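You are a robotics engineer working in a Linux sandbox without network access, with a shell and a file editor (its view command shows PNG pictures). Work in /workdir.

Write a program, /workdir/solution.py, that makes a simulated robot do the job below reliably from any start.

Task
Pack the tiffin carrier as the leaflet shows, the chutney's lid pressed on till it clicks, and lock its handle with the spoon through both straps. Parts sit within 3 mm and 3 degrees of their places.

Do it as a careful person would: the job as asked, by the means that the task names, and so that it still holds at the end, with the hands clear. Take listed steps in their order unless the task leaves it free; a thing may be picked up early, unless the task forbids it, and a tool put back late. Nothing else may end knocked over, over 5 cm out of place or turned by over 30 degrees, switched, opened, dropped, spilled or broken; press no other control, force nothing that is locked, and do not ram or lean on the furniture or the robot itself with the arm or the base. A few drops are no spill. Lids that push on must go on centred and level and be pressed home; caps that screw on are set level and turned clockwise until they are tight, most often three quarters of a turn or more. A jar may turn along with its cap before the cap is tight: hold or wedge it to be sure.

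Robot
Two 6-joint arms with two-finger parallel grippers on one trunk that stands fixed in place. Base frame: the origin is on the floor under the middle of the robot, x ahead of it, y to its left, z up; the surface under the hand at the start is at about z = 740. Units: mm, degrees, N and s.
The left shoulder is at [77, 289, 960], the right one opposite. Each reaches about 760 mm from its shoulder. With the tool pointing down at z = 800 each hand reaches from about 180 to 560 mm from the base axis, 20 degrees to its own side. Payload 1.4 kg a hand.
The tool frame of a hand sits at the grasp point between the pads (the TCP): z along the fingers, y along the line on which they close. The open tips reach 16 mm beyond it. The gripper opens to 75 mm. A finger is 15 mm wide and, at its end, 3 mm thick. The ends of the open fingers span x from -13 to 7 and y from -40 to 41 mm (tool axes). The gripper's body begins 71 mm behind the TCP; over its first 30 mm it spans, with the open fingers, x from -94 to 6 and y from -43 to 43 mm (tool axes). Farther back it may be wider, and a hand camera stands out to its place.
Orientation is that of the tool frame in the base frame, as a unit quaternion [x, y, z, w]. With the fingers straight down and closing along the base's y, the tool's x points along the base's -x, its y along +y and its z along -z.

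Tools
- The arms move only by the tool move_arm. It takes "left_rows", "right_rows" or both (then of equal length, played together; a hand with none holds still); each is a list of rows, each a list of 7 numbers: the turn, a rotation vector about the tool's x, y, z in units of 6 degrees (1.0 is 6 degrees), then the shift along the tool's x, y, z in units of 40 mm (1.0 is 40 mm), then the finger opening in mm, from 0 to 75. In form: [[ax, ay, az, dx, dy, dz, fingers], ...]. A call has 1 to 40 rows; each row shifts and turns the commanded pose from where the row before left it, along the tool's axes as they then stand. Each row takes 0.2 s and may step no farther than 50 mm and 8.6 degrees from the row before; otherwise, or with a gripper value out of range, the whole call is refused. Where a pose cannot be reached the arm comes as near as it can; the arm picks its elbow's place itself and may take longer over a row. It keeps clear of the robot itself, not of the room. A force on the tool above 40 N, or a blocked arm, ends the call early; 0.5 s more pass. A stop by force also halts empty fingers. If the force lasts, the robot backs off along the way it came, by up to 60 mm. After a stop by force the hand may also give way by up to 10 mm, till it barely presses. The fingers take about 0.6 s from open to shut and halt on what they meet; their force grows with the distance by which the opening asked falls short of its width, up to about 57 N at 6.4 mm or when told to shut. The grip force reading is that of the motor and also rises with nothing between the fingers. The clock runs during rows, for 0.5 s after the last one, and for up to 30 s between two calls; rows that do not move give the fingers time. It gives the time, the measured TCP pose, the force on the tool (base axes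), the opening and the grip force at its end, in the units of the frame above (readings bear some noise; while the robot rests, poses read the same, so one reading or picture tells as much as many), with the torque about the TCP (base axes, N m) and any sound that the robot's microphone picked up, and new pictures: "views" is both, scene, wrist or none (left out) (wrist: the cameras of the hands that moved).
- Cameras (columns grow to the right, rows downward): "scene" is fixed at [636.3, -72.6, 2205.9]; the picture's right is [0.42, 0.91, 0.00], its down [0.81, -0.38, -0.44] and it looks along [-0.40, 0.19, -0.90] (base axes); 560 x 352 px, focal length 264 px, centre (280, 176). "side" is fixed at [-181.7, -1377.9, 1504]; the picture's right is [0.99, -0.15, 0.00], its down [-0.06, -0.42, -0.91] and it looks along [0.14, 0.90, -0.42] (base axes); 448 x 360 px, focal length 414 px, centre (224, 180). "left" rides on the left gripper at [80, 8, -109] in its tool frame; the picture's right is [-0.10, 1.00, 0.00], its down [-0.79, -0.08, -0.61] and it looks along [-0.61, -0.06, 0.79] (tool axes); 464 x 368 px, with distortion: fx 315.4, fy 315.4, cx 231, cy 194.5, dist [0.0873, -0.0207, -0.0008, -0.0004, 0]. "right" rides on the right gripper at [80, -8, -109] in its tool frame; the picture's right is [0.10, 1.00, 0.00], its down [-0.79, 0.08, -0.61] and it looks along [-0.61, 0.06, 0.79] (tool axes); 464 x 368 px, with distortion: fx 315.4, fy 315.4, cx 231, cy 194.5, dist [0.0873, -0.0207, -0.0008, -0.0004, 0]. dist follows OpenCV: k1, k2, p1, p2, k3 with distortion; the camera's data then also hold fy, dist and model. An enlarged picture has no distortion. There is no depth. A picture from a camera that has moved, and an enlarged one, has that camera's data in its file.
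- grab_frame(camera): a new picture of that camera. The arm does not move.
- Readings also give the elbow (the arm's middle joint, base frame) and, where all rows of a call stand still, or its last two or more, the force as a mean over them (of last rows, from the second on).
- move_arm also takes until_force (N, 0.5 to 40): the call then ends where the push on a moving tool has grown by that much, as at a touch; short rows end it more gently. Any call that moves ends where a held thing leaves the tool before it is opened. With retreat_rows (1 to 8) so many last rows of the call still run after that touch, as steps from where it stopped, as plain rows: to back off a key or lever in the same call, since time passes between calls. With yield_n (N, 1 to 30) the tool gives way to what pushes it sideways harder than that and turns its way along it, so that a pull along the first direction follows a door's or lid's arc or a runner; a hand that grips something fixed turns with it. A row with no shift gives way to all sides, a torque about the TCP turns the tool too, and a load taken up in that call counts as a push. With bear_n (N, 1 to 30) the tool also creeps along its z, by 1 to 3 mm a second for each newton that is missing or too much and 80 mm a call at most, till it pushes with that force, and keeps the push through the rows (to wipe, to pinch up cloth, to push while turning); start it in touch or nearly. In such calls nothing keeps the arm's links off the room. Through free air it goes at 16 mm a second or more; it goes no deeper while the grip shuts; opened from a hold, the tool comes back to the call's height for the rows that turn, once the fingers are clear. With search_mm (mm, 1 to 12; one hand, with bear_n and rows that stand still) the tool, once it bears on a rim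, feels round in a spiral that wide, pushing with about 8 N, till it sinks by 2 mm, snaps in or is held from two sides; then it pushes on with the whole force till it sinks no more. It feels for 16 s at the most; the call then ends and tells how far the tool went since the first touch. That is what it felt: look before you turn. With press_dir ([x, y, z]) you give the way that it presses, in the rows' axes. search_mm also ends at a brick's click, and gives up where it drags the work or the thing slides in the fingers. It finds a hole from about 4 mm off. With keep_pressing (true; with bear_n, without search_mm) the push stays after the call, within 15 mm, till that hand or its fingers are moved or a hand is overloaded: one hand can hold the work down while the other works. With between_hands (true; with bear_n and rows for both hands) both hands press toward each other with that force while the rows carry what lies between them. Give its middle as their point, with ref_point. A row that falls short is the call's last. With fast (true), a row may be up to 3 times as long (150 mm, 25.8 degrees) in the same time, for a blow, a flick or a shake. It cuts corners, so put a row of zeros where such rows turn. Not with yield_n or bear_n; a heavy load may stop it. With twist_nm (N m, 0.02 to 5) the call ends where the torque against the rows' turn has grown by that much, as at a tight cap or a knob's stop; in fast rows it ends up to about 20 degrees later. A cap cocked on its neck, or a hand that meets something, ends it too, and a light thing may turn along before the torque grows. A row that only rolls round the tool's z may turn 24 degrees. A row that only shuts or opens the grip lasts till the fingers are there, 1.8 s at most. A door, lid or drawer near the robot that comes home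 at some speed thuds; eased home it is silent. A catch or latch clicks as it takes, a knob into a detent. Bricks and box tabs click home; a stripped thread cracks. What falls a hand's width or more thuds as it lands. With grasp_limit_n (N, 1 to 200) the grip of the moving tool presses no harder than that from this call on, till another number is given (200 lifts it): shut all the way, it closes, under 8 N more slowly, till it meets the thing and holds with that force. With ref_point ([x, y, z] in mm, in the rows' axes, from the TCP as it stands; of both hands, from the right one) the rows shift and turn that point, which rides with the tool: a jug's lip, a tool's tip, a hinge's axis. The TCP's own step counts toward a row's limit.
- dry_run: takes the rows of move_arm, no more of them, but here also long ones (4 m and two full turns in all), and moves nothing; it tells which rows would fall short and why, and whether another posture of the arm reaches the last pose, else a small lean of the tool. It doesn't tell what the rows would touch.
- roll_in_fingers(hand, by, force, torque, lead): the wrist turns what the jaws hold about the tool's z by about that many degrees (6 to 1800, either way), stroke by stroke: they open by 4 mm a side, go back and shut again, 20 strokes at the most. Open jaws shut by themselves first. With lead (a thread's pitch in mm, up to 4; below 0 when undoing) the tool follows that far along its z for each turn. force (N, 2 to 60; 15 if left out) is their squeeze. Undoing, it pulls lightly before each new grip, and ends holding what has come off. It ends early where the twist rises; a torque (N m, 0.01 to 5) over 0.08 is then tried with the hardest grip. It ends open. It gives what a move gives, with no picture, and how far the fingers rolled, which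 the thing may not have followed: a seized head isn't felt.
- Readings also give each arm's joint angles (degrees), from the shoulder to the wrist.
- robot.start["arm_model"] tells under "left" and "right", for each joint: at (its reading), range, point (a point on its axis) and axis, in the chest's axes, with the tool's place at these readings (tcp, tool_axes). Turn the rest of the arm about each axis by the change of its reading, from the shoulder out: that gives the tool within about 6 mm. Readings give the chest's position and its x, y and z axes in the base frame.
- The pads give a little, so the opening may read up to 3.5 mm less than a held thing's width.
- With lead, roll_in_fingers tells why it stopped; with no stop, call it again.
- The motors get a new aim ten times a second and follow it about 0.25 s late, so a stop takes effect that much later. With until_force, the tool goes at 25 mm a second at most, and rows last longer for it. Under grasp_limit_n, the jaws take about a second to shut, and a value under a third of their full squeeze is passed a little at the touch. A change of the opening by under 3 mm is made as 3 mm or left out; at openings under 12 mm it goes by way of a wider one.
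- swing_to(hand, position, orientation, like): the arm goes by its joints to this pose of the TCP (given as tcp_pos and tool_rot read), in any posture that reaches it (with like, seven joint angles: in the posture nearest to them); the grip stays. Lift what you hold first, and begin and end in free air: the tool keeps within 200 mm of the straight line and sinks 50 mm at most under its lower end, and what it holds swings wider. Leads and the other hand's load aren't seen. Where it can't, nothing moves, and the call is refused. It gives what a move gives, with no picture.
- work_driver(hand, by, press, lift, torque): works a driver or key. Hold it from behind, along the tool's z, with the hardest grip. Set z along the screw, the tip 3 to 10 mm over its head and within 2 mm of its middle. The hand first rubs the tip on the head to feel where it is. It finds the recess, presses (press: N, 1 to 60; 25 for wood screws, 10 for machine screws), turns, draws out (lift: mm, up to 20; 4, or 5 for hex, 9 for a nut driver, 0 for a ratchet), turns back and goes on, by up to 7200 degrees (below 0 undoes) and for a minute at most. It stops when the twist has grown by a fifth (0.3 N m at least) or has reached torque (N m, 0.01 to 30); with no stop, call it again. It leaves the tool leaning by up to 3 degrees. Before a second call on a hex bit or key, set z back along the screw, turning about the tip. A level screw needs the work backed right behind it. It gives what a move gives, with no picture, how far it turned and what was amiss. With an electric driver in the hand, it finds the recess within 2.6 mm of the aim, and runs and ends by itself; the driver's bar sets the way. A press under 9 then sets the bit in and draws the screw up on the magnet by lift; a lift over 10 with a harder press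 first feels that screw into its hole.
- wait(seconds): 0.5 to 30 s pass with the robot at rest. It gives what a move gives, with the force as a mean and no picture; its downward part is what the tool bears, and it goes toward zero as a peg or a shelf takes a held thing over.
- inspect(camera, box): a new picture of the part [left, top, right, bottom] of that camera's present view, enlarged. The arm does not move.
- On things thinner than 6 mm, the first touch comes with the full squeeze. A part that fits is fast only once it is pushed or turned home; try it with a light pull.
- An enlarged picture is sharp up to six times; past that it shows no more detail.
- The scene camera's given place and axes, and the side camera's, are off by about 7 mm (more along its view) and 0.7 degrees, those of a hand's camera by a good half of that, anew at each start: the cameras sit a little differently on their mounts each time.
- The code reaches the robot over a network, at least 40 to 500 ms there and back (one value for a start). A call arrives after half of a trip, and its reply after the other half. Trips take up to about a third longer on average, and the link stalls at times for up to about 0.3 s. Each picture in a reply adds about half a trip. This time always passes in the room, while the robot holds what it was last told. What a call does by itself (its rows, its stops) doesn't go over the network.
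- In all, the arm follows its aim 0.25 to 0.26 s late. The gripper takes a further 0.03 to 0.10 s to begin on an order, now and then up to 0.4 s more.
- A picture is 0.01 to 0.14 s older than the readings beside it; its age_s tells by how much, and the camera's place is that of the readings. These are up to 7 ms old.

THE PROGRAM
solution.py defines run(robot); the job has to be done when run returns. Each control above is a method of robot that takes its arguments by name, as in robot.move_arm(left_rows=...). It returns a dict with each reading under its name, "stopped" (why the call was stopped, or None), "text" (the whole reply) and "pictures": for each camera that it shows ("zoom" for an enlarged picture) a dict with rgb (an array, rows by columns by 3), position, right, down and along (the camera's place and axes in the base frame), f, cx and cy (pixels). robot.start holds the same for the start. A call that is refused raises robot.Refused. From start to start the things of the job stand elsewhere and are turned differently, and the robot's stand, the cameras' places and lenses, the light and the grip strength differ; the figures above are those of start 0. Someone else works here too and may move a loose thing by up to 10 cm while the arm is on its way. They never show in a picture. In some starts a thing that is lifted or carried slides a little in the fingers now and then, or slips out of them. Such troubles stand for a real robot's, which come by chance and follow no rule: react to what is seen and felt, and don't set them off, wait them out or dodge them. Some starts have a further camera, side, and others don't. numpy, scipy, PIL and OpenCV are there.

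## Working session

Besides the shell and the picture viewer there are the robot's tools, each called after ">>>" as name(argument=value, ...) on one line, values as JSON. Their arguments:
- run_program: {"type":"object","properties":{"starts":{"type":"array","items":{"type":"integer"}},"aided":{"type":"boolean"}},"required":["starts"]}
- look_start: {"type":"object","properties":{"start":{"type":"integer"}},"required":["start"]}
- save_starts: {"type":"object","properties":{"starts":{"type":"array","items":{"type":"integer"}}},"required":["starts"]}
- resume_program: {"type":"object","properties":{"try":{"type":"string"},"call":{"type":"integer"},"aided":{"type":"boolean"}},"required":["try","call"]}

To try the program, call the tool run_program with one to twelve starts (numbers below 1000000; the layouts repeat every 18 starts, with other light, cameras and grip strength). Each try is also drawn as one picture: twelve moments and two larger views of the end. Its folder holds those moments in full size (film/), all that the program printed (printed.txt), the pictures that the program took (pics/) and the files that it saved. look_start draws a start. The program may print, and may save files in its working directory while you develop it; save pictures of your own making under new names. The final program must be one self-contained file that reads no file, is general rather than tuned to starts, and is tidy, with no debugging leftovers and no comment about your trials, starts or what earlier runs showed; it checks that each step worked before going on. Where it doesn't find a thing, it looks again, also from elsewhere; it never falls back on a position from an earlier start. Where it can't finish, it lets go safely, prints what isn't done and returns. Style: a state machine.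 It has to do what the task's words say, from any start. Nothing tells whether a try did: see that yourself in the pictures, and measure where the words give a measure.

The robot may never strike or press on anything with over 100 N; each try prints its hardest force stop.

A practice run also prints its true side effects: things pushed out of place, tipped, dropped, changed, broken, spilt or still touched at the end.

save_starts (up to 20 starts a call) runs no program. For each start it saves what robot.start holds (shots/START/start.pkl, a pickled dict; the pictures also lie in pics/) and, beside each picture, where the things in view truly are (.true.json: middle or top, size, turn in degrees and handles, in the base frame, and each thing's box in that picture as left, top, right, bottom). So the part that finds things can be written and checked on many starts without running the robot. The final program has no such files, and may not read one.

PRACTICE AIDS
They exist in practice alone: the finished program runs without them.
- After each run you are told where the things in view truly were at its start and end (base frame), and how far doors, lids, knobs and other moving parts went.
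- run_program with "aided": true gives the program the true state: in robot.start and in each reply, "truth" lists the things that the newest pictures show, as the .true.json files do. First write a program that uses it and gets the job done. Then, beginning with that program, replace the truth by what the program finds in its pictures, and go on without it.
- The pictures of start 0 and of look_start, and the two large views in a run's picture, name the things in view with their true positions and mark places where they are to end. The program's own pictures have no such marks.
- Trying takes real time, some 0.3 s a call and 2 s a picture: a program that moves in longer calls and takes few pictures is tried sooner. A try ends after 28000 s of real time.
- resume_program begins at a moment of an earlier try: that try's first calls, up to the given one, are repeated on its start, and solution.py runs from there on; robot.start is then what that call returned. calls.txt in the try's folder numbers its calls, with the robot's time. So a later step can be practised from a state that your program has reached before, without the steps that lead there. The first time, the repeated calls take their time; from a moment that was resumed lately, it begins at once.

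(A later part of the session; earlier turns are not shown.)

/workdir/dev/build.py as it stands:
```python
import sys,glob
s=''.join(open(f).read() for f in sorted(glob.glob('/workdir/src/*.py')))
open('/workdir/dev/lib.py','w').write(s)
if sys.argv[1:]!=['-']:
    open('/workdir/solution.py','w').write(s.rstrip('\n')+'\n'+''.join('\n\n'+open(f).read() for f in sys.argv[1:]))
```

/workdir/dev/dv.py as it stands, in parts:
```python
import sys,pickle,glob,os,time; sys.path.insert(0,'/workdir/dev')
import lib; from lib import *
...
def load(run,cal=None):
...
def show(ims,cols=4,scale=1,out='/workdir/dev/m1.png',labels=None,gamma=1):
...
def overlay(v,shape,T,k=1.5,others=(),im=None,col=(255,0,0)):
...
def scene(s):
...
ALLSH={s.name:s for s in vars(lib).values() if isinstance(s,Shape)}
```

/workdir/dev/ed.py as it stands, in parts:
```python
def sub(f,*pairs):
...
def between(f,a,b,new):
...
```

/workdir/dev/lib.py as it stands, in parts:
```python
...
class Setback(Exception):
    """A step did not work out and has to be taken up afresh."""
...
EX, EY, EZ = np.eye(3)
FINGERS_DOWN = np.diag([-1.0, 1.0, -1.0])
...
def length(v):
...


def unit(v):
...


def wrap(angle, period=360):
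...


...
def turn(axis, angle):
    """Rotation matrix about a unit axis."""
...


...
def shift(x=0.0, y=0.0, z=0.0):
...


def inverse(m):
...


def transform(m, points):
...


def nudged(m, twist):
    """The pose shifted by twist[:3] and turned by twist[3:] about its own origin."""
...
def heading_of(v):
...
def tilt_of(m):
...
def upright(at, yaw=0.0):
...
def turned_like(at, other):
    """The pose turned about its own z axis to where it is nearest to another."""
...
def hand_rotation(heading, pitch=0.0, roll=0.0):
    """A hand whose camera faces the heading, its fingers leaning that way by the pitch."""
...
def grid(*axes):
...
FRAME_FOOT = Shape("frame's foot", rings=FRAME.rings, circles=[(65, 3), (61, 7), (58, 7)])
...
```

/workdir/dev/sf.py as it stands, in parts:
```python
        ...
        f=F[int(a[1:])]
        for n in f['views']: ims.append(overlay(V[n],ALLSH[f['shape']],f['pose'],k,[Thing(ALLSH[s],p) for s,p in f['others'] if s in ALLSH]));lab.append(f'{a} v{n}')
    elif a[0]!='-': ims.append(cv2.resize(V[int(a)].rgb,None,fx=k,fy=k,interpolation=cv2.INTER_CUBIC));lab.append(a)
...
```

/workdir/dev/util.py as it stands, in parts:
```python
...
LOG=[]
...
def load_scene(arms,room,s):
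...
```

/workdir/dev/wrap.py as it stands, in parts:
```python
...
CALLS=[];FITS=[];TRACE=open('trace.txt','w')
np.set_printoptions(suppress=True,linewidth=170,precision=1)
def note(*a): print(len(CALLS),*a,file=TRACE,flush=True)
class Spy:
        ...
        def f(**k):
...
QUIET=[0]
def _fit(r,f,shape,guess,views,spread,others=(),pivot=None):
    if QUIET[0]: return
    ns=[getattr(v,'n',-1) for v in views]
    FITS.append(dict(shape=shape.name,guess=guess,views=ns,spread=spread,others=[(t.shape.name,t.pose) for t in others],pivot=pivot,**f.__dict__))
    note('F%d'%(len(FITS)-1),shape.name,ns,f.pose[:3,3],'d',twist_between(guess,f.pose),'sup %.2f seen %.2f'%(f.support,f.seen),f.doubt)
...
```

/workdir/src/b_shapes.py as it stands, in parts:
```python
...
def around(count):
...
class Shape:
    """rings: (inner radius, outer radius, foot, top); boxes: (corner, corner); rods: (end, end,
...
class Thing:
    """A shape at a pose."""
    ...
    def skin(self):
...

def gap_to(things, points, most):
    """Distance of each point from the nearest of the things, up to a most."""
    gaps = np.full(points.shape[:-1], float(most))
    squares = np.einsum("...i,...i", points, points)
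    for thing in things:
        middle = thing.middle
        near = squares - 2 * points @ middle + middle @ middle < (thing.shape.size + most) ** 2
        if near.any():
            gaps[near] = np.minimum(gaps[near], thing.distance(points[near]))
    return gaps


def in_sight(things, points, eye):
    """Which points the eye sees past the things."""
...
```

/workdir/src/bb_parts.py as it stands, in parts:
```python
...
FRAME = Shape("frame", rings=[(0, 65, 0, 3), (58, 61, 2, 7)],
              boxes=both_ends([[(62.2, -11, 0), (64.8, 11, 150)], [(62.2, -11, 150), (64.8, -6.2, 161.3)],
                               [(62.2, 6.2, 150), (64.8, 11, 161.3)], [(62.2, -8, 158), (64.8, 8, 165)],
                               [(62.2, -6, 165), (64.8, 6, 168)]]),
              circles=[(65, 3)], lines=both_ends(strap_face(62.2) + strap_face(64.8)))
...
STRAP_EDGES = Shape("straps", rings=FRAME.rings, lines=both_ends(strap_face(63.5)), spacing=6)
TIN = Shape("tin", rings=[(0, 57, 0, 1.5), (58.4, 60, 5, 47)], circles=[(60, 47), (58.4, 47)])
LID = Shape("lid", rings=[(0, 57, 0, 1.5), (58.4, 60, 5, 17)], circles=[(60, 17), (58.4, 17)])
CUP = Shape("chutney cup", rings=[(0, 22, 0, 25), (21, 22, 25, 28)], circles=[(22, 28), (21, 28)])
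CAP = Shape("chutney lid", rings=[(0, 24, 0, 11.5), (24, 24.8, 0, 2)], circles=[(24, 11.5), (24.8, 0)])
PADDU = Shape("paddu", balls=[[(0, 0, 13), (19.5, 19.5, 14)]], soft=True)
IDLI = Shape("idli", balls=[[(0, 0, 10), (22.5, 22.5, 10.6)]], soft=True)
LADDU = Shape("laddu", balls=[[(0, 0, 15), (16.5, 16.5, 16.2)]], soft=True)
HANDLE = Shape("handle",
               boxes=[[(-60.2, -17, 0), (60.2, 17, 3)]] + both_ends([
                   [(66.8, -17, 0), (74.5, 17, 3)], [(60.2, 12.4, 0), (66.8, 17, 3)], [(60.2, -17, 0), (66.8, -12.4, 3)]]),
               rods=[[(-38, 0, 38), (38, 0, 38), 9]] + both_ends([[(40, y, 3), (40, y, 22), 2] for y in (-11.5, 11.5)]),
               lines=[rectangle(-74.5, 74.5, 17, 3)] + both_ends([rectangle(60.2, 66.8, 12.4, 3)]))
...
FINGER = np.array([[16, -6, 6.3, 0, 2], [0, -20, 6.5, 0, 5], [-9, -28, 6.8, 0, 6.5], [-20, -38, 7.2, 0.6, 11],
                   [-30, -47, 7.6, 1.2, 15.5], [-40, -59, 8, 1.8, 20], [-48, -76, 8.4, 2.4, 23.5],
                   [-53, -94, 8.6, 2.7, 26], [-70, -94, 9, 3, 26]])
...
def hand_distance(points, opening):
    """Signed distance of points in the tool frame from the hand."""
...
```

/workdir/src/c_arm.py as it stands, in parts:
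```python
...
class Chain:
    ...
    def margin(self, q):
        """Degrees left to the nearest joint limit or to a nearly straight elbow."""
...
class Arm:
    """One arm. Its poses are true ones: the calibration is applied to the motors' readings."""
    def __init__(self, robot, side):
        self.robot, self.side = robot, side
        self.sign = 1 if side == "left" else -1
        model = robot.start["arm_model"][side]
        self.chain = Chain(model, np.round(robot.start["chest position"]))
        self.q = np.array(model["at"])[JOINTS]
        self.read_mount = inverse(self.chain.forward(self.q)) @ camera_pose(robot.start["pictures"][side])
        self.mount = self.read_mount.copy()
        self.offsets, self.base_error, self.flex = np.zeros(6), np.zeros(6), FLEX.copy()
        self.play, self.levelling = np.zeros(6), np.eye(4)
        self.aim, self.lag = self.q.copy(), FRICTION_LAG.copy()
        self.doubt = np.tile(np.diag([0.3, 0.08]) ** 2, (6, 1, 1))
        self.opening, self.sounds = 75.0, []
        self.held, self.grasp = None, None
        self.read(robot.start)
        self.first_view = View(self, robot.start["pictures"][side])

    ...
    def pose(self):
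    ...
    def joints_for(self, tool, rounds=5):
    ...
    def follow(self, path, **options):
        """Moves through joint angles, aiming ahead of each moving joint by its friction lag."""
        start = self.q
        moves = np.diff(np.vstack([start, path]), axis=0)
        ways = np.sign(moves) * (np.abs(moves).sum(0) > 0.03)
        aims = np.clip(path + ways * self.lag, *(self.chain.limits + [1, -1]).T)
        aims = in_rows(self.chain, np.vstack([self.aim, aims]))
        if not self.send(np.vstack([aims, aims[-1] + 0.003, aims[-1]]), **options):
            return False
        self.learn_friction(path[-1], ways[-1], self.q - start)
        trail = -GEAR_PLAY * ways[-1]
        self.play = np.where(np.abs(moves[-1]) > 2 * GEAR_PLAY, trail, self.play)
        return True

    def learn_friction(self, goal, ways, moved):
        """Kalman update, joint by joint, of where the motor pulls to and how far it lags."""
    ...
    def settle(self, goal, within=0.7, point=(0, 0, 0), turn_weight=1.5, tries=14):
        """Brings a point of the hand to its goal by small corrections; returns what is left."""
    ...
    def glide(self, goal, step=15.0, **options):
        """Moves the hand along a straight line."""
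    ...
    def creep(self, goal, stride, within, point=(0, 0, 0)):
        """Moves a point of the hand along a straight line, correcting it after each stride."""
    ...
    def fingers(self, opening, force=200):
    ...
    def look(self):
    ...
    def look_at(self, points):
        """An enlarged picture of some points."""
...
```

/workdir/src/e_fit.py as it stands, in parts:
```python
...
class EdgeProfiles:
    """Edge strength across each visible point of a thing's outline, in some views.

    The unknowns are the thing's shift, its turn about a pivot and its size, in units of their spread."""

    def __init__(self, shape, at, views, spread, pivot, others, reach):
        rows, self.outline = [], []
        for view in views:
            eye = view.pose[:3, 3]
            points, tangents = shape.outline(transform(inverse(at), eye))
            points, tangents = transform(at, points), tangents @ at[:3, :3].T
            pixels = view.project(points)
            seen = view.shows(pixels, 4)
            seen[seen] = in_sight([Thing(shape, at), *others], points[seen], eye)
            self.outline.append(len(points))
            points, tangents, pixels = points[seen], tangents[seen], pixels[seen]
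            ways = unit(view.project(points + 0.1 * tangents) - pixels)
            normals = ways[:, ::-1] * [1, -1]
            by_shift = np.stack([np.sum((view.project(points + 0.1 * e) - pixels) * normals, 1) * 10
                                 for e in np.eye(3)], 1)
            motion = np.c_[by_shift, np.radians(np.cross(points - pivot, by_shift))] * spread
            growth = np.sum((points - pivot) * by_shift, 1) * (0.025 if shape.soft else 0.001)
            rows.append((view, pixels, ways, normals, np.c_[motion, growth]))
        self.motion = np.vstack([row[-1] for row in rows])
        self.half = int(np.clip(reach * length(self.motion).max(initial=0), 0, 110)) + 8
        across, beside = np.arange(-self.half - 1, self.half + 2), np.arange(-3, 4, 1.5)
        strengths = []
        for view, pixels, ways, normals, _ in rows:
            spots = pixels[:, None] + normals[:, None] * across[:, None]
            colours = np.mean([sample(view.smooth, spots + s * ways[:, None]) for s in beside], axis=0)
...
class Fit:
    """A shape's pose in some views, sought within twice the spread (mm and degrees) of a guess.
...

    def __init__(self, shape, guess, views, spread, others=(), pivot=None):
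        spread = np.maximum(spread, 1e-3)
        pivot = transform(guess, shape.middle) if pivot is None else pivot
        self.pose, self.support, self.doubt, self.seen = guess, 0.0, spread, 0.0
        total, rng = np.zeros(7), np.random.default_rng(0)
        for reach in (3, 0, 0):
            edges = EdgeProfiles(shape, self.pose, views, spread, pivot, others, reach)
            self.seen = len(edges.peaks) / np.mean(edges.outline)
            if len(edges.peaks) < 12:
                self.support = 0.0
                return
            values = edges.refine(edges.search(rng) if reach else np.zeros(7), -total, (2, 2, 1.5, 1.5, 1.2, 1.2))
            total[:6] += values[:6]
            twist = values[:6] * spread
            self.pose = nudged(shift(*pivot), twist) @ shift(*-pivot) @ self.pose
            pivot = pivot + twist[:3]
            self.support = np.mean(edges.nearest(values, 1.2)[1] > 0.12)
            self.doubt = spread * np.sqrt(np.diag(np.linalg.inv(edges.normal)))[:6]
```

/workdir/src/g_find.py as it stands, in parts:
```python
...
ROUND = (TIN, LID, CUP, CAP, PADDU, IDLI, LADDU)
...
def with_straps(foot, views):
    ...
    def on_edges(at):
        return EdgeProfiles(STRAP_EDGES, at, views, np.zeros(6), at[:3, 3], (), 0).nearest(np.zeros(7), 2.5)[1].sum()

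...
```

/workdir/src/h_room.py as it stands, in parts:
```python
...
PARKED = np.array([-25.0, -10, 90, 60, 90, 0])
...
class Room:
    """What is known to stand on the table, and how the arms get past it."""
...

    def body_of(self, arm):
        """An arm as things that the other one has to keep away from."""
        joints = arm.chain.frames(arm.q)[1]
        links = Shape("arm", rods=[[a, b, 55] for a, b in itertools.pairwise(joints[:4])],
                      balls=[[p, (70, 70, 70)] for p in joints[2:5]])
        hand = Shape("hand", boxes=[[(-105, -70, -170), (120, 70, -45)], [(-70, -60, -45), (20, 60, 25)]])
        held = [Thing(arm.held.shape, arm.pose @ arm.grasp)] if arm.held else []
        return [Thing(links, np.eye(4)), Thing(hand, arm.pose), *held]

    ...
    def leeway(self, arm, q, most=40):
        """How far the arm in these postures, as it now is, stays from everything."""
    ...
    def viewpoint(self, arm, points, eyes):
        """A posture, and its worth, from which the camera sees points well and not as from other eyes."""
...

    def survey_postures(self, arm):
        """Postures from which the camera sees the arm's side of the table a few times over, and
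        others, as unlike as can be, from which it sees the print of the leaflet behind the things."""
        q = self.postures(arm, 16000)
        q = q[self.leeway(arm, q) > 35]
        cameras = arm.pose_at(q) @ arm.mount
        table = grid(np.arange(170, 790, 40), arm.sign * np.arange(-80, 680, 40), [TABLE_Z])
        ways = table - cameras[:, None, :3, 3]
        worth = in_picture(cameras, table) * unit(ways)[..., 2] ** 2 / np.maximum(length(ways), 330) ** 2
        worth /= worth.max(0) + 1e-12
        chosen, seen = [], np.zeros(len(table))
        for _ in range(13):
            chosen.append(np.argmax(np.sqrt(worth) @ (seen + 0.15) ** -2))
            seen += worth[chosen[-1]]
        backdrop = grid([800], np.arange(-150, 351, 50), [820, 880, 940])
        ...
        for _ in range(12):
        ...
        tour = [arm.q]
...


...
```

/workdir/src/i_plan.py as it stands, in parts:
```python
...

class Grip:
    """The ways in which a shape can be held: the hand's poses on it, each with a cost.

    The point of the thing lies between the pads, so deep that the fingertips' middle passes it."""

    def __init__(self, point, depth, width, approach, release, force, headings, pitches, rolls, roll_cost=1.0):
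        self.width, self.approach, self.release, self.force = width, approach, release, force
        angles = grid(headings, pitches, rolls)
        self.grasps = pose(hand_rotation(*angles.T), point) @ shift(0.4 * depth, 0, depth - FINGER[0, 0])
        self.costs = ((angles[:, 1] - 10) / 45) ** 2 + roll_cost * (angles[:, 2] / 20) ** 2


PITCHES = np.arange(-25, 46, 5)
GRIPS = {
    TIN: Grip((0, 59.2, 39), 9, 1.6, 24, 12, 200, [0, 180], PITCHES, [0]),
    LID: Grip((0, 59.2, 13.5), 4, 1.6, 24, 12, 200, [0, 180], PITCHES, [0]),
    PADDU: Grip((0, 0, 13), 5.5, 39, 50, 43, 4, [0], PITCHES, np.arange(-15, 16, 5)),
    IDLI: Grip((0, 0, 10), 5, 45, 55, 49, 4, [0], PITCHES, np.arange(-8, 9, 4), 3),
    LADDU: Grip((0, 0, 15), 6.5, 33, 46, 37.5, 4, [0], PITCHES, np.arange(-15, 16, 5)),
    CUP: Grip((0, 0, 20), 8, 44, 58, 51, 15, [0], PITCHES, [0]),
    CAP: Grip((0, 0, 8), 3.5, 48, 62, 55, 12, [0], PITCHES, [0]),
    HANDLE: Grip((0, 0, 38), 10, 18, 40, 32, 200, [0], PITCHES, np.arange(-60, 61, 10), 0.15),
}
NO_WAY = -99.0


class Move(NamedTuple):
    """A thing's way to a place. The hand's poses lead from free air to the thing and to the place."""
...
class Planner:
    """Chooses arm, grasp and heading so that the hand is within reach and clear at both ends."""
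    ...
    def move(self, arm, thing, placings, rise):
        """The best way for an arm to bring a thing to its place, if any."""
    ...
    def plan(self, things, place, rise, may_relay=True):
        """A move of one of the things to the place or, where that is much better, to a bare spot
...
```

```bash
cd /workdir && python3 - <<'E'
import sys; sys.path.insert(0,'dev')
from ed import *
sub('src/bb_parts.py',
('TIN = Shape("tin", rings=[(0, 57, 0, 1.5), (58.4, 60, 5, 47)], circles=[(60, 47), (58.4, 47)])',
 'TIN = Shape("tin", rings=[(0, 56.2, 0, 4), (57.2, 60, 5.6, 46.8)], circles=[(59.4, 47), (57.8, 47), (60, 5.6)])'),
('LID = Shape("lid", rings=[(0, 57, 0, 1.5), (58.4, 60, 5, 17)], circles=[(60, 17), (58.4, 17)])',
 'LID = Shape("lid", rings=[(0, 56.2, 0, 4), (57.2, 60, 5.6, 16.8)], circles=[(59.4, 17), (57.8, 17), (60, 5.6)])'))
sub('src/i_plan.py',('(0, 59.2, 39), 9, 1.6,','(0, 58.6, 39), 9, 2.8,'),('(0, 59.2, 13.5), 4, 1.6,','(0, 58.6, 13.5), 4, 2.8,'))
sub('src/e_fit.py',
('''The unknowns are the thing's shift, its turn about a pivot and its size, in units of their spread."""

    def __init__(self, shape, at, views, spread, pivot, others, reach):''','''The unknowns are the thing's shift and turn in some axes and its size, in units of their spread."""

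    def __init__(self, shape, at, views, spread, axes, others, reach):'''),
('''            motion = np.c_[by_shift, np.radians(np.cross(points - pivot, by_shift))] * spread
            growth = np.sum((points - pivot) * by_shift, 1) * (0.025 if shape.soft else 0.001)''',
'''            by_turn = np.radians(np.cross(points - axes[:3, 3], by_shift))
            motion = np.c_[by_shift @ axes[:3, :3], by_turn @ axes[:3, :3]] * spread
            growth = np.sum((points - transform(at, shape.middle)) * by_shift, 1) * (0.025 if shape.soft else 0.001)'''),
('others=(), pivot=None):','others=(), axes=None):'),
('pivot = transform(guess, shape.middle) if pivot is None else pivot','axes = pose(at=transform(guess, shape.middle)) if axes is None else axes'),
('views, spread, pivot, others, reach)\n            self.seen','views, spread, axes, others, reach)\n            self.seen'),
('''            self.pose = nudged(shift(*pivot), twist) @ shift(*-pivot) @ self.pose
            pivot = pivot + twist[:3]''','''            self.pose = axes @ nudged(np.eye(4), twist) @ inverse(axes) @ self.pose
            axes = axes @ shift(*twist[:3])'''))
sub('src/g_find.py',('np.zeros(6), at[:3, 3], (), 0)','np.zeros(6), at, (), 0)'))
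sub('src/b_shapes.py',('''def gap_to(things''','''class Assembly:
    """The joint shape of some things, in the axes of the first of them."""

    soft = False

    def __init__(self, name, things):
        self.name = name
        self.parts = [Thing(thing.shape, inverse(things[0].pose) @ thing.pose) for thing in things]
        self.skin = np.vstack([part.skin for part in self.parts])
        self.middle = (self.skin.min(0) + self.skin.max(0)) / 2
        self.size = length(self.skin - self.middle).max()

    def distance(self, points):
        return gap_to(self.parts, points, 40)

    def outline(self, eye):
        points, tangents = [], []
        for part in self.parts:
            if not part.shape.soft:
                own_points, own_tangents = part.shape.outline(transform(inverse(part.pose), eye))
                points.append(transform(part.pose, own_points))
                tangents.append(own_tangents @ part.pose[:3, :3].T)
        return np.vstack(points), np.vstack(tangents)


def gap_to(things'''))
sub('src/c_arm.py',
('''        self.held, self.grasp = None, None
''','''        self.held, self.grasp, self.touching = None, None, False
'''),
('''        self.learn_friction(path[-1], ways[-1], self.q - start)
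''','''        if not self.touching:
            self.learn_friction(path[-1], ways[-1], self.q - start)
'''))
sub('src/h_room.py',('''    def survey_postures(self, arm):''','''    def sighting(self, arm, tool, points):
        """A posture with the hand close to a pose, and turned like it, whose camera sees some points."""
        steps = np.arange(-140, 141, 28)
        offsets = grid(steps, steps, [0, 35, 70, 120])
        tools, points = pose(at=offsets) @ tool, points[::len(points) // 40 + 1]
        local, eye = transform(inverse(tools), points), arm.mount[:3, 3]
        x, y, z = np.moveaxis(transform(inverse(arm.mount), local), -1, 0)
        seen = (np.abs(x) < 0.68 * z) & (y > -0.56 * z) & (y < 0.3 * z)
        for reach in range(80, 150, 4):
            seen[seen] = hand_distance(eye + reach * unit(local[seen] - eye), arm.width) > 2
        if arm.held:
            seen[seen] = in_sight([Thing(arm.held.shape, arm.grasp)], local[seen], eye)
        worth = np.minimum(seen.mean(1), 0.85) - length(offsets) / 450
        q = arm.joints_for(tools)
        index = np.flatnonzero(arm.chain.margin(q) > 1)
        index = index[np.argsort(-worth[index])[:120]]
        index = index[self.leeway(arm, q[index]) > 14]
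        if not len(index):
            raise Setback("the %s hand cannot get a view there" % arm.side)
        return q[index[0]]

    def survey_postures(self, arm):'''))
E
cat > src/j_hands.py <<'E'
# ----------------------------------------------------------------------------------------------
# Taking things up and putting them down, by the sight of the hand that does it
# ----------------------------------------------------------------------------------------------

class Lost(Setback):
    """A thing is not where it was."""

    def __init__(self, thing):
        super().__init__("the %s is not where it was" % thing.shape.name)
        self.thing = thing


def refit(room, thing, views, spread, axes=None, parts=()):
    """Measures a thing's pose anew, close to where it is thought to be."""
    others = [other for other in room.things + room.loads() if other is not thing and other not in parts]
    for scale in (1, 3):
        fit = Fit(thing.shape, thing.pose, views, scale * np.array(spread), others, axes)
        if fit.support > 0.72:
            thing.pose = fit.pose
            return fit
    raise Lost(thing)


def enter(room, arm, way):
    """Brings the hand through free air to the first of some poses and then along the others."""
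    room.travel(arm, arm.joints_for(way[0]))
    for tool in way[1:]:
        arm.glide(tool)


def take(room, move):
    arm, thing, grip = move.arm, move.thing, GRIPS[move.thing.shape]
    *way, tool = move.to_thing
    arm.fingers(grip.approach)
    enter(room, arm, way)
    planned, back = thing.pose, (way[-1] - tool)[:3, 3]
    spread = [2.5, 2.5, 0.7, 0, 0, 0 if thing.shape in ROUND else 1.5]
    for share in (0.45, 0):
        refit(room, thing, [arm.look_at(thing.skin)], spread)
        goal = thing.pose @ inverse(planned) @ tool
        if length((goal - tool)[:3, 3]) > 7:
            arm.glide(way[0])
            raise Setback("the %s has moved" % thing.shape.name)
        arm.creep(shift(*share * back) @ goal, 40 if share else 16, 1.1)
    arm.fingers(0, grip.force)
    if abs(arm.width - grip.width) > 2 + 0.1 * grip.width:
        arm.fingers(grip.approach)
        leave(arm, move.to_thing)
        raise Lost(thing)
    arm.held, arm.grasp = thing, inverse(move.grasp)
    room.things.remove(thing)
    arm.glide(shift(z=18) @ arm.pose, step=5)
    leave(arm, move.to_thing)
    look_in_hand(room, arm)


def leave(arm, way):
    for tool in way[-2::-1]:
        arm.glide(tool, step=10)


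def look_in_hand(room, arm, view=None):
    """Measures how the held thing lies between the pads, along which it may slide and turn."""
    thing = arm.held
    thing.pose = arm.pose @ arm.grasp
    view = view or arm.look_at(thing.skin)
    refit(room, thing, [view], GRIPS[thing.shape].slack, view.hand)
    arm.grasp = inverse(view.hand) @ thing.pose


def hand_for(arm, place, planned):
    """The hand's pose that puts the held thing at a place, turned as planned as far as it may be."""
    shape, as_planned = arm.held.shape, planned @ arm.grasp
    if shape.soft:
        return shift(*transform(place, shape.middle) - transform(as_planned, shape.middle)) @ planned
    alike = turned_like(place, as_planned)
    if shape not in ROUND:
        alike = place @ upright(np.zeros(3), 180.0 * (place[:3, 0] @ as_planned[:3, 0] < 0))
    return alike @ inverse(arm.grasp)


def ease(arm, goal, stride, point, within=1.2, tries=2):
    """Moves straight to a pose without straining against what the hand meets. False if that bars the way."""
    start = arm.pose
    travel = (goal - start)[:3, 3]
    way = unit(travel)
    arm.touching = True
    for share in np.linspace(1, 0, int(length(travel) / stride) + 2)[1:]:
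        stop = shift(*-share * travel) @ goal
        arm.glide(stop, step=5)
        arm.settle(stop, within, point, tries=tries)
        short = (transform(stop, point) - transform(arm.pose, point)) @ way
        if short > 3.5:
            break
    arm.touching = False
    return short <= 3.5


def let_go(room, arm, opening):
    thing = arm.held
    thing.pose = arm.pose @ arm.grasp
    arm.fingers(opening)
    arm.held = None
    room.things.append(thing)


E
cat > src/k_packer.py <<'E'
# ----------------------------------------------------------------------------------------------
# The job
# ----------------------------------------------------------------------------------------------

class Step(NamedTuple):
    """A part's place on the last part of some shape, with x along the spoon toward its bowl."""
    shape: Shape
    base: Shape
    offset: tuple


LEAFLET = [
    Step(TIN, FRAME, (0, 0, 3)),
    *(Step(PADDU, TIN, (x, y, 4)) for y in (-22.6, 22.6) for x in (-23.2, 23.2)),
    Step(TIN, TIN, (0, 0, 42)),
    *(Step(IDLI, TIN, (x, y, 4)) for x, y in ((-25.7, -14.8), (25.7, -14.8), (0, 29.7))),
    Step(TIN, TIN, (0, 0, 42)),
    Step(CUP, TIN, (0, 18, 4)),
    *(Step(LADDU, TIN, (x, -24, 4)) for x in (-24, 24)),
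    Step(CAP, CUP, (0, 0, 19.5)),
    Step(LID, TIN, (0, 0, 42)),
    Step(HANDLE, FRAME, (0, 0, 146)),
]
STRAP_TOP = 168.0


class Packer:
    """The state machine. Each state is a method that returns the next one."""

    def __init__(self, robot):
        self.arms = [Arm(robot, side) for side in ("left", "right")]
        self.room = Room(self.arms)
        self.planner = Planner(self.room)
        self.frame, self.packed = None, {}
        self.number, self.move, self.direct = 0, None, True

    # The carrier

    def base(self, number):
        earlier = [self.frame] + [self.packed[n] for n in sorted(self.packed) if n < number]
        return [thing for thing in earlier if thing.shape is LEAFLET[number].base][-1]

    def place(self, number):
        return pose(self.frame.pose[:3, :3], self.base(number).pose[:3, 3]) @ shift(*LEAFLET[number].offset)

    def measure_carrier(self, views):
        parts = [self.frame, *self.packed.values()]
        carrier = Thing(Assembly("carrier", parts), self.frame.pose)
        refit(self.room, carrier, views, [2.5, 2.5, 1.2, 0, 0, 1.5], parts=parts)
        change = carrier.pose @ inverse(self.frame.pose)
        for part in parts:
            part.pose = change @ part.pose

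    def landmarks(self):
        """The points of the carrier that matter for the present step."""
        step, base = LEAFLET[self.number], self.base(self.number)
        rim = transform(base.pose, base.shape.radius * around(24) + min(base.shape.top, step.offset[2] + 43) * EZ)
        straps = transform(self.frame.pose, grid([-63.5, 63.5], [-11, 11], np.linspace(120, STRAP_TOP, 6)))
        return np.vstack([rim, straps]) if step.shape in (TIN, LID, HANDLE) else rim

    # States

    def choose(self):
        waiting = [n for n in range(len(LEAFLET)) if n not in self.packed]
        if not waiting:
            return None
        self.number = waiting[0]
        step, place = LEAFLET[self.number], self.place(self.number)
        loose = [t for t in self.room.things if t.shape is step.shape and t not in self.packed.values()]
        over_straps = self.frame.pose[2, 3] + STRAP_TOP + 12 - place[2, 3]
        rise = over_straps if step.shape in (TIN, LID, HANDLE) else 35 if step.shape is CAP else 55
        for arm in self.arms:
            self.room.travel(arm, PARKED)
        self.move, self.direct = self.planner.plan(loose, place, rise)
        if not self.move:
            raise Setback("no hand can bring the %s to its place" % step.shape.name)
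        self.planned = place if self.direct else self.move.to_place[-1] @ inverse(self.move.grasp)
        return self.fetch

    def fetch(self):
        take(self.room, self.move)
        return self.bring

    def bring(self):
        room, arm = self.room, self.move.arm
        place, way = self.planned, self.move.to_place
        if self.direct:
            room.travel(arm, room.sighting(arm, way[0], self.landmarks()))
            self.measure_carrier([arm.look_at(self.landmarks())])
            place = self.place(self.number)
            way = [place @ inverse(self.planned) @ tool for tool in way]
        self.way, self.goal = way, place
        enter(room, arm, way[:-1])
        look_in_hand(room, arm)
        return self.lower

    def lower(self):
        room, arm = self.room, self.move.arm
        shape, point = arm.held.shape, arm.grasp[:3, 3]
        goal = hand_for(arm, self.goal, self.way[-1])
        rise = self.way[-2][2, 3] - self.way[-1][2, 3]
        arm.creep(shift(z=rise - 8) @ goal, 20, 0.7, point)
        if not ease(arm, shift(z=8) @ goal, 20, point):
            raise Setback("the %s is held up" % shape.name)
        arm.settle(shift(z=8) @ goal, 0.8, point, tries=4)
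        arm.look()
        ease(arm, shift(z=0 if shape.soft else -2) @ goal, 20, point)
        arm.look()
        let_go(room, arm, GRIPS[shape].release)
        ease(arm, shift(z=rise) @ arm.pose, 25, np.zeros(3), 2, 1)
        leave(arm, self.way[:-1])
        return self.check

    def check(self):
        room, arm, thing = self.room, self.move.arm, self.move.thing
        arm.fingers(75)
        room.travel(arm, room.sighting(arm, self.way[0], self.landmarks() if self.direct else thing.skin))
        views = [arm.look()]
        q, _ = room.viewpoint(arm, thing.skin, [views[0].pose[:3, 3]])
        room.travel(arm, q)
        views.append(arm.look_at(self.landmarks() if self.direct else thing.skin))
        if self.direct:
            self.measure_carrier(views)
        tilt = 0 if thing.shape.soft else 1.5
        thing.pose = upright(thing.middle - thing.shape.middle * EZ, heading_of(thing.pose[:3, 0]))
        refit(room, thing, views, [2.5, 2.5, 2, tilt, tilt, 0 if thing.shape in ROUND else 1.5])
        if self.direct:
            self.packed[self.number] = thing
        return self.choose
E
python3 - <<'E'
import sys; sys.path.insert(0,'/workdir/dev')
from ed import *
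sub('src/h_room.py',('''    def body_of(self''','''    def loads(self):
        """The things in the hands, where they now are."""
        for arm in self.arms:
            if arm.held:
                arm.held.pose = arm.pose @ arm.grasp
        return [arm.held for arm in self.arms if arm.held]

    def body_of(self'''))
between('src/i_plan.py','class Grip:','NO_WAY =','''class Grip:
    """The ways in which a shape can be held: the hand's poses on it, each with a cost.

    The point of the thing lies between the pads, so deep that the fingertips' middle passes it.
    The openings are the thing's width and those on the way in and out. slack is how far the
    thing may lie off its pose in the hand's axes."""

    def __init__(self, point, depth, openings, force, slack, headings=(0,), rolls=(0,), roll_cost=1.0):
        self.width, self.approach, self.release = openings
        self.force, self.slack = force, slack
        angles = grid(headings, np.arange(-25, 46, 5), rolls)
        self.grasps = pose(hand_rotation(*angles.T), point) @ shift(0.4 * depth, 0, depth - FINGER[0, 0])
        self.costs = ((angles[:, 1] - 10) / 45) ** 2 + roll_cost * (angles[:, 2] / 20) ** 2


BY_WALL, ACROSS, AS_BALL = (1.2, 0.3, 1.2, 0.5, 1, 0), (1, 0.4, 1, 0.5, 1.5, 0), (1.2, 0.5, 1.2, 0, 0, 0)
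GRIPS = {
    TIN: Grip((0, 58.6, 39), 9, (2.8, 24, 13), 200, BY_WALL, headings=(0, 180)),
    LID: Grip((0, 58.6, 13.5), 4, (2.8, 24, 13), 200, BY_WALL, headings=(0, 180)),
    PADDU: Grip((0, 0, 13), 5.5, (39, 50, 43), 4, AS_BALL, rolls=np.arange(-15, 16, 5)),
    IDLI: Grip((0, 0, 10), 5, (45, 55, 49), 4, AS_BALL, rolls=np.arange(-12, 13, 4), roll_cost=3),
    LADDU: Grip((0, 0, 15), 6.5, (33, 46, 37.5), 4, AS_BALL, rolls=np.arange(-15, 16, 5)),
    CUP: Grip((0, 0, 20), 8, (44, 58, 51), 15, ACROSS),
    CAP: Grip((0, 0, 8), 3.5, (48, 62, 55), 12, ACROSS),
    HANDLE: Grip((0, 0, 38), 10, (18, 40, 32), 200, (1, 0.3, 1, 1.5, 1, 0.4), rolls=np.arange(-60, 61, 10), roll_cost=0.15),
}
''')
sub('dev/wrap.py',('others=(),pivot=None):','others=(),axes=None):'),('pivot=pivot,','axes=axes,parts=[(t.shape.name,t.pose) for t in getattr(shape,"parts",[])],'),
("def note(*a): print(len(CALLS),*a,file=TRACE,flush=True)","import re\nCALL0=[0]\ndef note(*a): print(re.sub(' +',' ',' '.join(map(str,(CALL0[0]+len(CALLS),)+a))).replace('[ ','[').replace(' ]',']').replace('-0. ','0 ').replace('. ',' '),file=TRACE,flush=True)"))
sub('dev/sf.py',("overlay(V[n],ALLSH[f['shape']],","overlay(V[n],shape_of(f),"))
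E
cat >> dev/dv.py <<'E'
def shape_of(f): return Assembly('carrier',[Thing(ALLSH[s],p) for s,p in f['parts']]) if f.get('parts') else ALLSH[f['shape']]
E
cat >> dev/util.py <<'E'
def _named():
    g=globals();return {n:o for n,o in g.items() if isinstance(o,Shape) or isinstance(o,type) and o.__module__==Shape.__module__}
def dump_state(obj,f,robot):
    ids={id(o):n for n,o in _named().items()};ids[id(robot)]='robot'
    class Pk(pickle.Pickler):
        def persistent_id(s,o): return ids.get(id(o))
    with open(f,'wb') as h: Pk(h).dump(obj)
def load_state(f,robot=None):
    d=dict(_named(),robot=robot)
    class U(pickle.Unpickler):
        def persistent_load(s,n): return d[n]
    return U(open(f,'rb')).load()
E
cat > dev/e9.py <<'E'
def run(robot):
    import json,glob
    cfg=json.load(open('/workdir/dev/cfg.json'))
    if 'resume' in cfg:
        p,name=load_state(glob.glob('/workdir/runs/%s*/state%04d*'%tuple(cfg['resume']))[0],robot);state=getattr(p,name);CALL0[0]=cfg['resume'][1]
    else:
        p=Packer(robot);s=next(s for s in(0,3,4,7,8,11,13,17) if pickle.load(open(f'/workdir/shots/{s}/start.pkl','rb'))['left_tcp_pos']==robot.start['left_tcp_pos'])
        load_scene(p.arms,p.room,s);p.frame=p.room.things[0];state=p.choose
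        if p.frame.pose[1,0]>0: p.frame.pose=p.frame.pose@upright([0,0,0],180.)
    while state:
        n=state.__name__
        dump_state((p,n),'state%04d_%s.pkl'%(CALL0[0]+len(CALLS),n),robot)
        if n=='choose':
            if p.number in p.packed: t=p.packed[p.number];note('== PLACED',p.number,t.shape.name,transform(inverse(p.place(p.number)),t.pose[:3,3]),'tilt %.1f'%tilt_of(t.pose),'frame',p.frame.pose[:3,3])
            if len(p.packed)>=cfg.get('upto',99): break
        if n=='fetch': m=p.move;note('== MOVE',m.thing.shape.name,m.arm.side,hpr(m.to_thing[-1]),hpr(m.to_place[-1]),'merit %.1f'%m.merit,p.direct)
        state=state()
def hpr(T):
    h,r,p=Rotation.from_matrix(T[:3,:3]@FINGERS_DOWN).as_euler('ZXY',degrees=True);return [round(h),round(-p),round(r)]
E
echo '{"upto":10}' > dev/cfg.json; python3 dev/build.py dev/util.py dev/e9.py dev/wrap.py
```

```text
(no output)
```

>>> run_program(starts=[0])

```text
start 0: the program crashed; ended at 148 s after 92 calls; force stops 0; side effects: tf paddu1 is still touched; picture: runs/018_start0/film.png
truly, at the start (base frame, mm): carrier frame middle [400.0, 45.0, 824.0], turned -77.0 degrees; tiffin tin middle [242.0, 222.0, 763.0], turned 77.0 degrees; tiffin tin middle [258.0, 403.0, 763.0], turned 105.0 degrees; tiffin tin middle [424.0, 420.0, 763.0], turned 96.0 degrees; shallow tiffin lid middle [396.0, 254.0, 748.0], turned 90.0 degrees; fried paddu dumpling middle [223.0, -103.0, 757.0], turned -90.0 degrees; fried paddu dumpling middle [301.0, -208.0, 757.0], turned -8.0 degrees; fried paddu dumpling middle [393.0, -349.0, 753.0], turned -135.0 degrees; fried paddu dumpling middle [550.0, -273.0, 753.0], turned 15.0 degrees; small idli middle [297.0, -79.0, 754.0], turned 14.0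 degrees; small idli middle [204.0, -273.0, 754.0], turned 3.0 degrees; small idli middle [391.0, -93.0, 754.0], turned -115.0 degrees; boondi laddu middle [376.0, -195.0, 759.0], turned 169.0 degrees; boondi laddu middle [503.0, -190.0, 755.0], turned 53.0 degrees; chutney cup middle [225.0, 79.0, 754.0], turned 62.0 degrees; carrier handle middle [558.0, 207.0, 763.0], turned 84.0 degrees
truly, at the end (base frame, mm): carrier frame middle [400.0, 45.0, 824.0], turned -77.0 degrees; tiffin tin middle [242.0, 222.0, 763.0], turned 77.0 degrees; tiffin tin middle [401.0, 45.0, 767.0], turned -80.0 degrees; tiffin tin middle [424.0, 420.0, 763.0], turned 96.0 degrees; shallow tiffin lid middle [396.0, 254.0, 748.0], turned 90.0 degrees; fried paddu dumpling middle [223.0, -103.0, 757.0], turned -90.0 degrees; fried paddu dumpling middle [300.0, -215.0, 822.0], turned -8.0 degrees; fried paddu dumpling middle [393.0, -349.0, 753.0], turned -135.0 degrees; fried paddu dumpling middle [550.0, -273.0, 753.0], turned 15.0 degrees; small idli middle [297.0, -79.0, 754.0], turned 14.0 degrees; small idli middle [204.0, -273.0, 754.0], turned 3.0 degrees; small idli middle [391.0, -93.0, 754.0], turned -115.0 degrees; boondi laddu middle [376.0, -195.0, 759.0], turned 169.0 degrees; boondi laddu middle [503.0, -190.0, 755.0], turned 53.0 degrees; chutney cup middle [225.0, 79.0, 754.0], turned 62.0 degrees; carrier handle middle [558.0, 207.0, 763.0], turned 84.0 degrees
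Traceback (most recent call last):
  File "solution.py", line 1763, in run
    try: _run(Spy(robot))
         ~~~~^^^^^^^^^^^^
  File "solution.py", line 1726, in run
    state=state()
  File "solution.py", line 1613, in fetch
    take(self.room, self.move)
    ~~~~^^^^^^^^^^^^^^^^^^^^^^
  File "solution.py", line 1480, in take
    look_in_hand(room, arm)
    ~~~~~~~~~~~~^^^^^^^^^^^
  File "solution.py", line 1493, in look_in_hand
    refit(room, thing, [view], GRIPS[thing.shape].slack, view.hand)
    ~~~~~^^^^^^^^^^^^^^^^^^^^^^^^^^^^^^^^^^^^^^^^^^^^^^^^^^^^^^^^^^
  File "solution.py", line 1447, in refit
    raise Lost(thing)
<run_path>.Lost: the paddu is not where it was
```

```bash
cd /workdir && grep -E '==|!!' runs/018_start0/trace.txt | cut -c1-150; tail -n 5 runs/018_start0/trace.txt
```

```text
2 == MOVE tin left [96, 10, 0] [-87, 10, 0] merit -0.2 True
78 == PLACED 0 tin [0.3 1.6 0.9] tilt 0.3 frame [400.3 45.4 740.]
79 == MOVE paddu right [-24, -5, 10] [-7, -5, 10] merit -2.8 True
86 settle 1.0 r [301.1 -210.1 782.2] [-0.7 0 -0.7 0.1 -0.1 0.] F [0.2 -0.2 1.2]
88 settle 0.5 r [301.2 -207.9 767.4] [0.4 -0.2 -0.3 0 -0.3 -0.] F [-2.2 0.1 1.]
89 fingers r (0, 4) 35.8 2.3
92 F9 paddu [11] [301.7 -214.7 808.4] d [-0.6 0.1 -0.3 0 0 -0.] sup 0.53 seen 0.56 [0.6 0.1 1 0 0 0.]
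92 F10 paddu [11] [300.7 -215.7 808.6] d [-1.6 -0.9 -0.1 0 0 -0.] sup 0.57 seen 0.58 [1.4 0.1 2.2 0 0 0.]
```

```bash
cd /workdir && grep -E ' F[0-9]' runs/018_start0/trace.txt | head -9; cd dev; python3 sf.py 018 F3 F5 F7 F8 F9 -k1.1
```

```text
5 F0 tin [0] [259.4 404.6 740.4] d [0.1 -0.1 0.8 0 0 0.] sup 0.91 seen 0.49 [0.1 0.1 0.2 0 0 0.]
9 F1 tin [1] [259.4 404.8 740.] d [0 0.1 -0.3 0 0 0.] sup 0.95 seen 0.44 [0.1 0.1 0.2 0 0 0.]
16 F2 tin [2] [260.7 396.4 803.6] d [0.4 0.3 0.6 -0.9 0.1 0.] sup 0.99 seen 0.30 [0.2 0.1 0.3 0.2 0.2 0.]
18 F3 carrier [3] [400.8 45.5 740.] d [0.2 0 0.2 0 0 0.1] sup 0.97 seen 0.51 [0.2 0.4 0.7 0 0 0.2]
21 F4 tin [4] [398.7 44.1 920.1] d [-0.6 0.2 0.1 0.2 0.1 -0.] sup 0.98 seen 0.30 [0.2 0.1 0.3 0.2 0.2 0.]
78 F5 carrier [7, 8] [400.3 45.4 740.] d [-0.5 -0.1 -0.1 0 0 -0.] sup 0.95 seen 1.24 [0.2 0.1 0.2 0 0 0.2]
78 F6 tin [7, 8] [402 45.5 743.9] d [-1.1 1.4 0.4 0.2 -0.2 -0.] sup 1.00 seen 1.49 [0.2 0.2 0.3 0.3 0.3 0.]
82 F7 paddu [9] [302.8 -206.7 743.8] d [1.3 -0.2 0.1 0 0 -0.] sup 1.00 seen 1.00 [0.3 0 0.7 0 0 0.]
84 F8 paddu [10] [303 -206.8 743.9] d [0.2 -0.1 0.1 0 0 0.] sup 0.94 seen 1.00 [0.3 0 0.7 0 0 0.]
```

View /workdir/dev/m1.png

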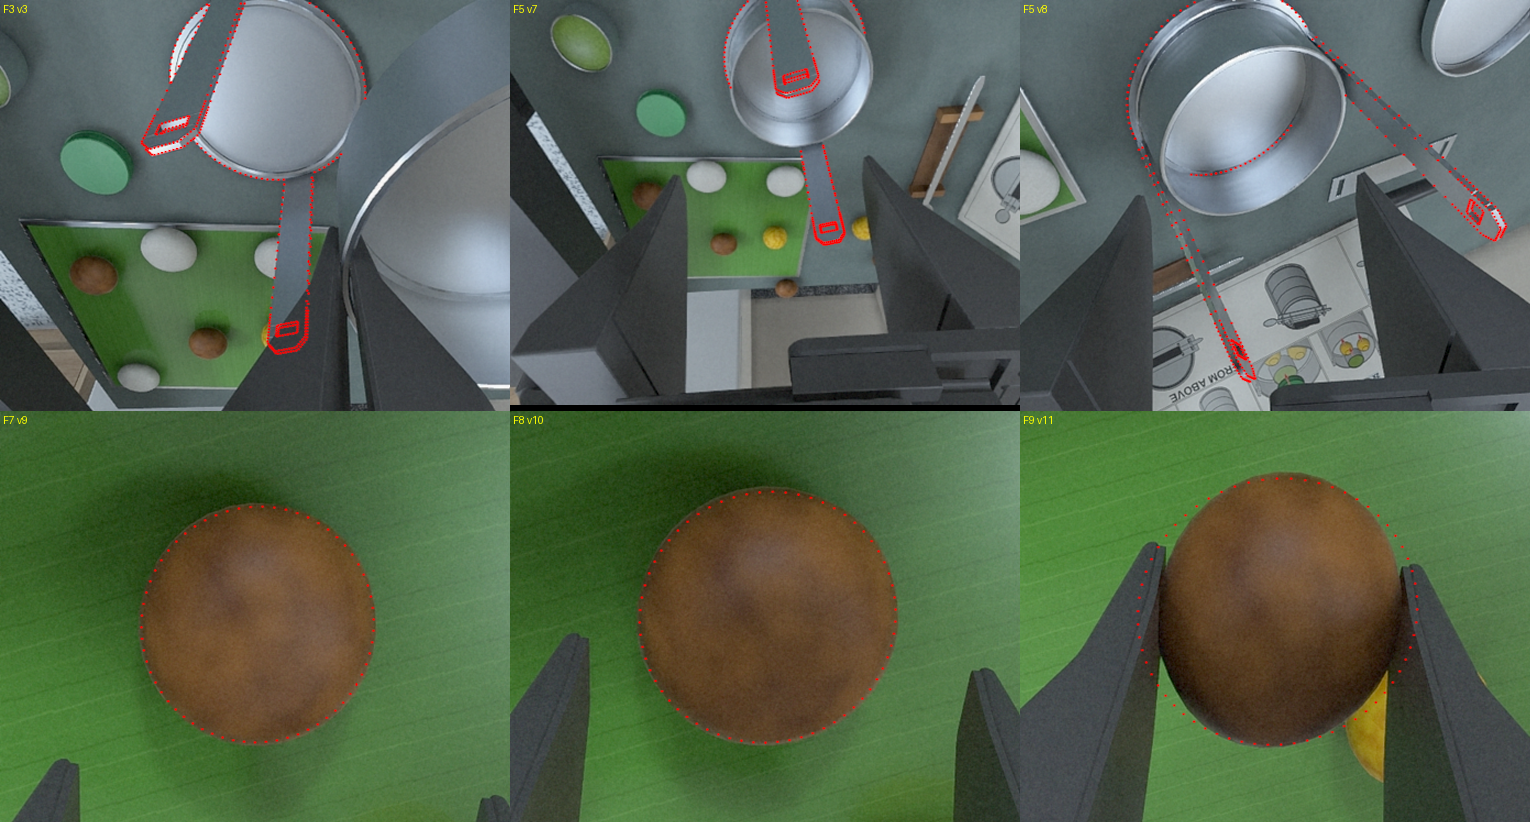

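```bash
cd /workdir
cat > dev/e10.py <<'E'
def run(robot):
    arms=[Arm(robot,h) for h in('left','right')];room=Room(arms);load_scene(arms,room,0)
    for a in arms: room.travel(a,PARKED)
    b=arms[1];rng=np.random.default_rng(0)
    for i in (10,14,17,8,9,0):
        t=room.things[i];m=t.middle if i else t.pose[:3,3]
        for el in (18,35,55,80):
            n=6000;e=np.radians(el+rng.exponential(4,n));h=rng.uniform(0,6.3,n);w=np.c_[np.cos(e)*np.cos(h),np.cos(e)*np.sin(h),np.sin(e)];r=170+rng.exponential(90,n)
            s=unit(np.cross(w,rng.normal(size=(n,3))));R=np.stack([s,np.cross(s,w),-w],-1)@turn(EX,-20)
            q=b.joints_for(pose(R,m+r[:,None]*w)@inverse(b.mount));k=np.flatnonzero(b.chain.margin(q)>3);k=k[np.argsort(r[k]/20+np.degrees(e[k]))][:400];k=k[room.leeway(b,q[k])>18]
            for j in k[:60]:
                if in_sight([o for o in room.things if o is not t],t.skin[::6],m+r[j]*w[j]).all():
                    try: room.travel(b,q[j])
                    except Setback: continue
                    b.look_at(t.skin if i else transform(t.pose,FRAME_FOOT.skin));LOG[-1]['tag']=i
                    if i==0:
                        for d in(-75,75): b.look_at(transform(upright(m,np.degrees(h[j])+d),[[61,0,4]]));LOG[-1]['tag']=100
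                    break
E
python3 dev/build.py dev/util.py dev/e10.py dev/wrap.py
```

```text
(no output)
```

>>> run_program(starts=[0])

```text
start 0: the program ran to its end; ended at 145 s after 59 calls; force stops 0; side effects: none; picture: runs/019_start0/film.png
truly, at the start (base frame, mm): carrier frame middle [400.0, 45.0, 824.0], turned -77.0 degrees; tiffin tin middle [242.0, 222.0, 763.0], turned 77.0 degrees; tiffin tin middle [258.0, 403.0, 763.0], turned 105.0 degrees; tiffin tin middle [424.0, 420.0, 763.0], turned 96.0 degrees; shallow tiffin lid middle [396.0, 254.0, 748.0], turned 90.0 degrees; fried paddu dumpling middle [223.0, -103.0, 757.0], turned -90.0 degrees; fried paddu dumpling middle [301.0, -208.0, 757.0], turned -8.0 degrees; fried paddu dumpling middle [393.0, -349.0, 753.0], turned -135.0 degrees; fried paddu dumpling middle [550.0, -273.0, 753.0], turned 15.0 degrees; small idli middle [297.0, -79.0, 754.0], turned 14.0 degrees; small idli middle [204.0, -273.0, 754.0], turned 3.0 degrees; small idli middle [391.0, -93.0, 754.0], turned -115.0 degrees; boondi laddu middle [376.0, -195.0, 759.0], turned 169.0 degrees; boondi laddu middle [503.0, -190.0, 755.0], turned 53.0 degrees; chutney cup middle [225.0, 79.0, 754.0], turned 62.0 degrees; carrier handle middle [558.0, 207.0, 763.0], turned 84.0 degrees
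truly, at the end (base frame, mm): carrier frame middle [400.0, 45.0, 824.0], turned -77.0 degrees; tiffin tin middle [242.0, 222.0, 763.0], turned 77.0 degrees; tiffin tin middle [258.0, 403.0, 763.0], turned 105.0 degrees; tiffin tin middle [424.0, 420.0, 763.0], turned 96.0 degrees; shallow tiffin lid middle [396.0, 254.0, 748.0], turned 90.0 degrees; fried paddu dumpling middle [223.0, -103.0, 757.0], turned -90.0 degrees; fried paddu dumpling middle [301.0, -208.0, 757.0], turned -8.0 degrees; fried paddu dumpling middle [393.0, -349.0, 753.0], turned -135.0 degrees; fried paddu dumpling middle [550.0, -273.0, 753.0], turned 15.0 degrees; small idli middle [297.0, -79.0, 754.0], turned 14.0 degrees; small idli middle [204.0, -273.0, 754.0], turned 3.0 degrees; small idli middle [391.0, -93.0, 754.0], turned -115.0 degrees; boondi laddu middle [376.0, -195.0, 759.0], turned 169.0 degrees; boondi laddu middle [503.0, -190.0, 755.0], turned 53.0 degrees; chutney cup middle [225.0, 79.0, 754.0], turned 62.0 degrees; carrier handle middle [558.0, 207.0, 763.0], turned 84.0 degrees
```

```bash
cd /workdir/dev; python3 -c "
from dv import *
a,V=load('019');a,room=scene(0)
el=lambda v:round(np.degrees(np.arcsin(unit(v.pose[:3,3]-room.things[v.tag%100].pose[:3,3])[2])))
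show(V,8,.48,gamma=.7,labels=[f'{i} el{el(v)}' for i,v in enumerate(V)])
print({t['name']:t['size'] for f in glob.glob('../shots/[0-3]/pics/*scene.true.json') for t in json.load(open(f))['things']})"
```

```text
{'carrier frame': [130.0, 130.0, 168.0], 'tiffin tin': [120.0, 120.0, 47.0], 'shallow tiffin lid': [120.0, 120.0, 17.0], 'fried paddu dumpling': [40.0, 38.0, 26.0], 'small idli': [46.0, 44.0, 20.0], 'boondi laddu': [34.0, 32.0, 30.0], 'chutney cup': [44.0, 44.0, 28.0], 'carrier handle': [149.0, 34.0, 47.0]}
```

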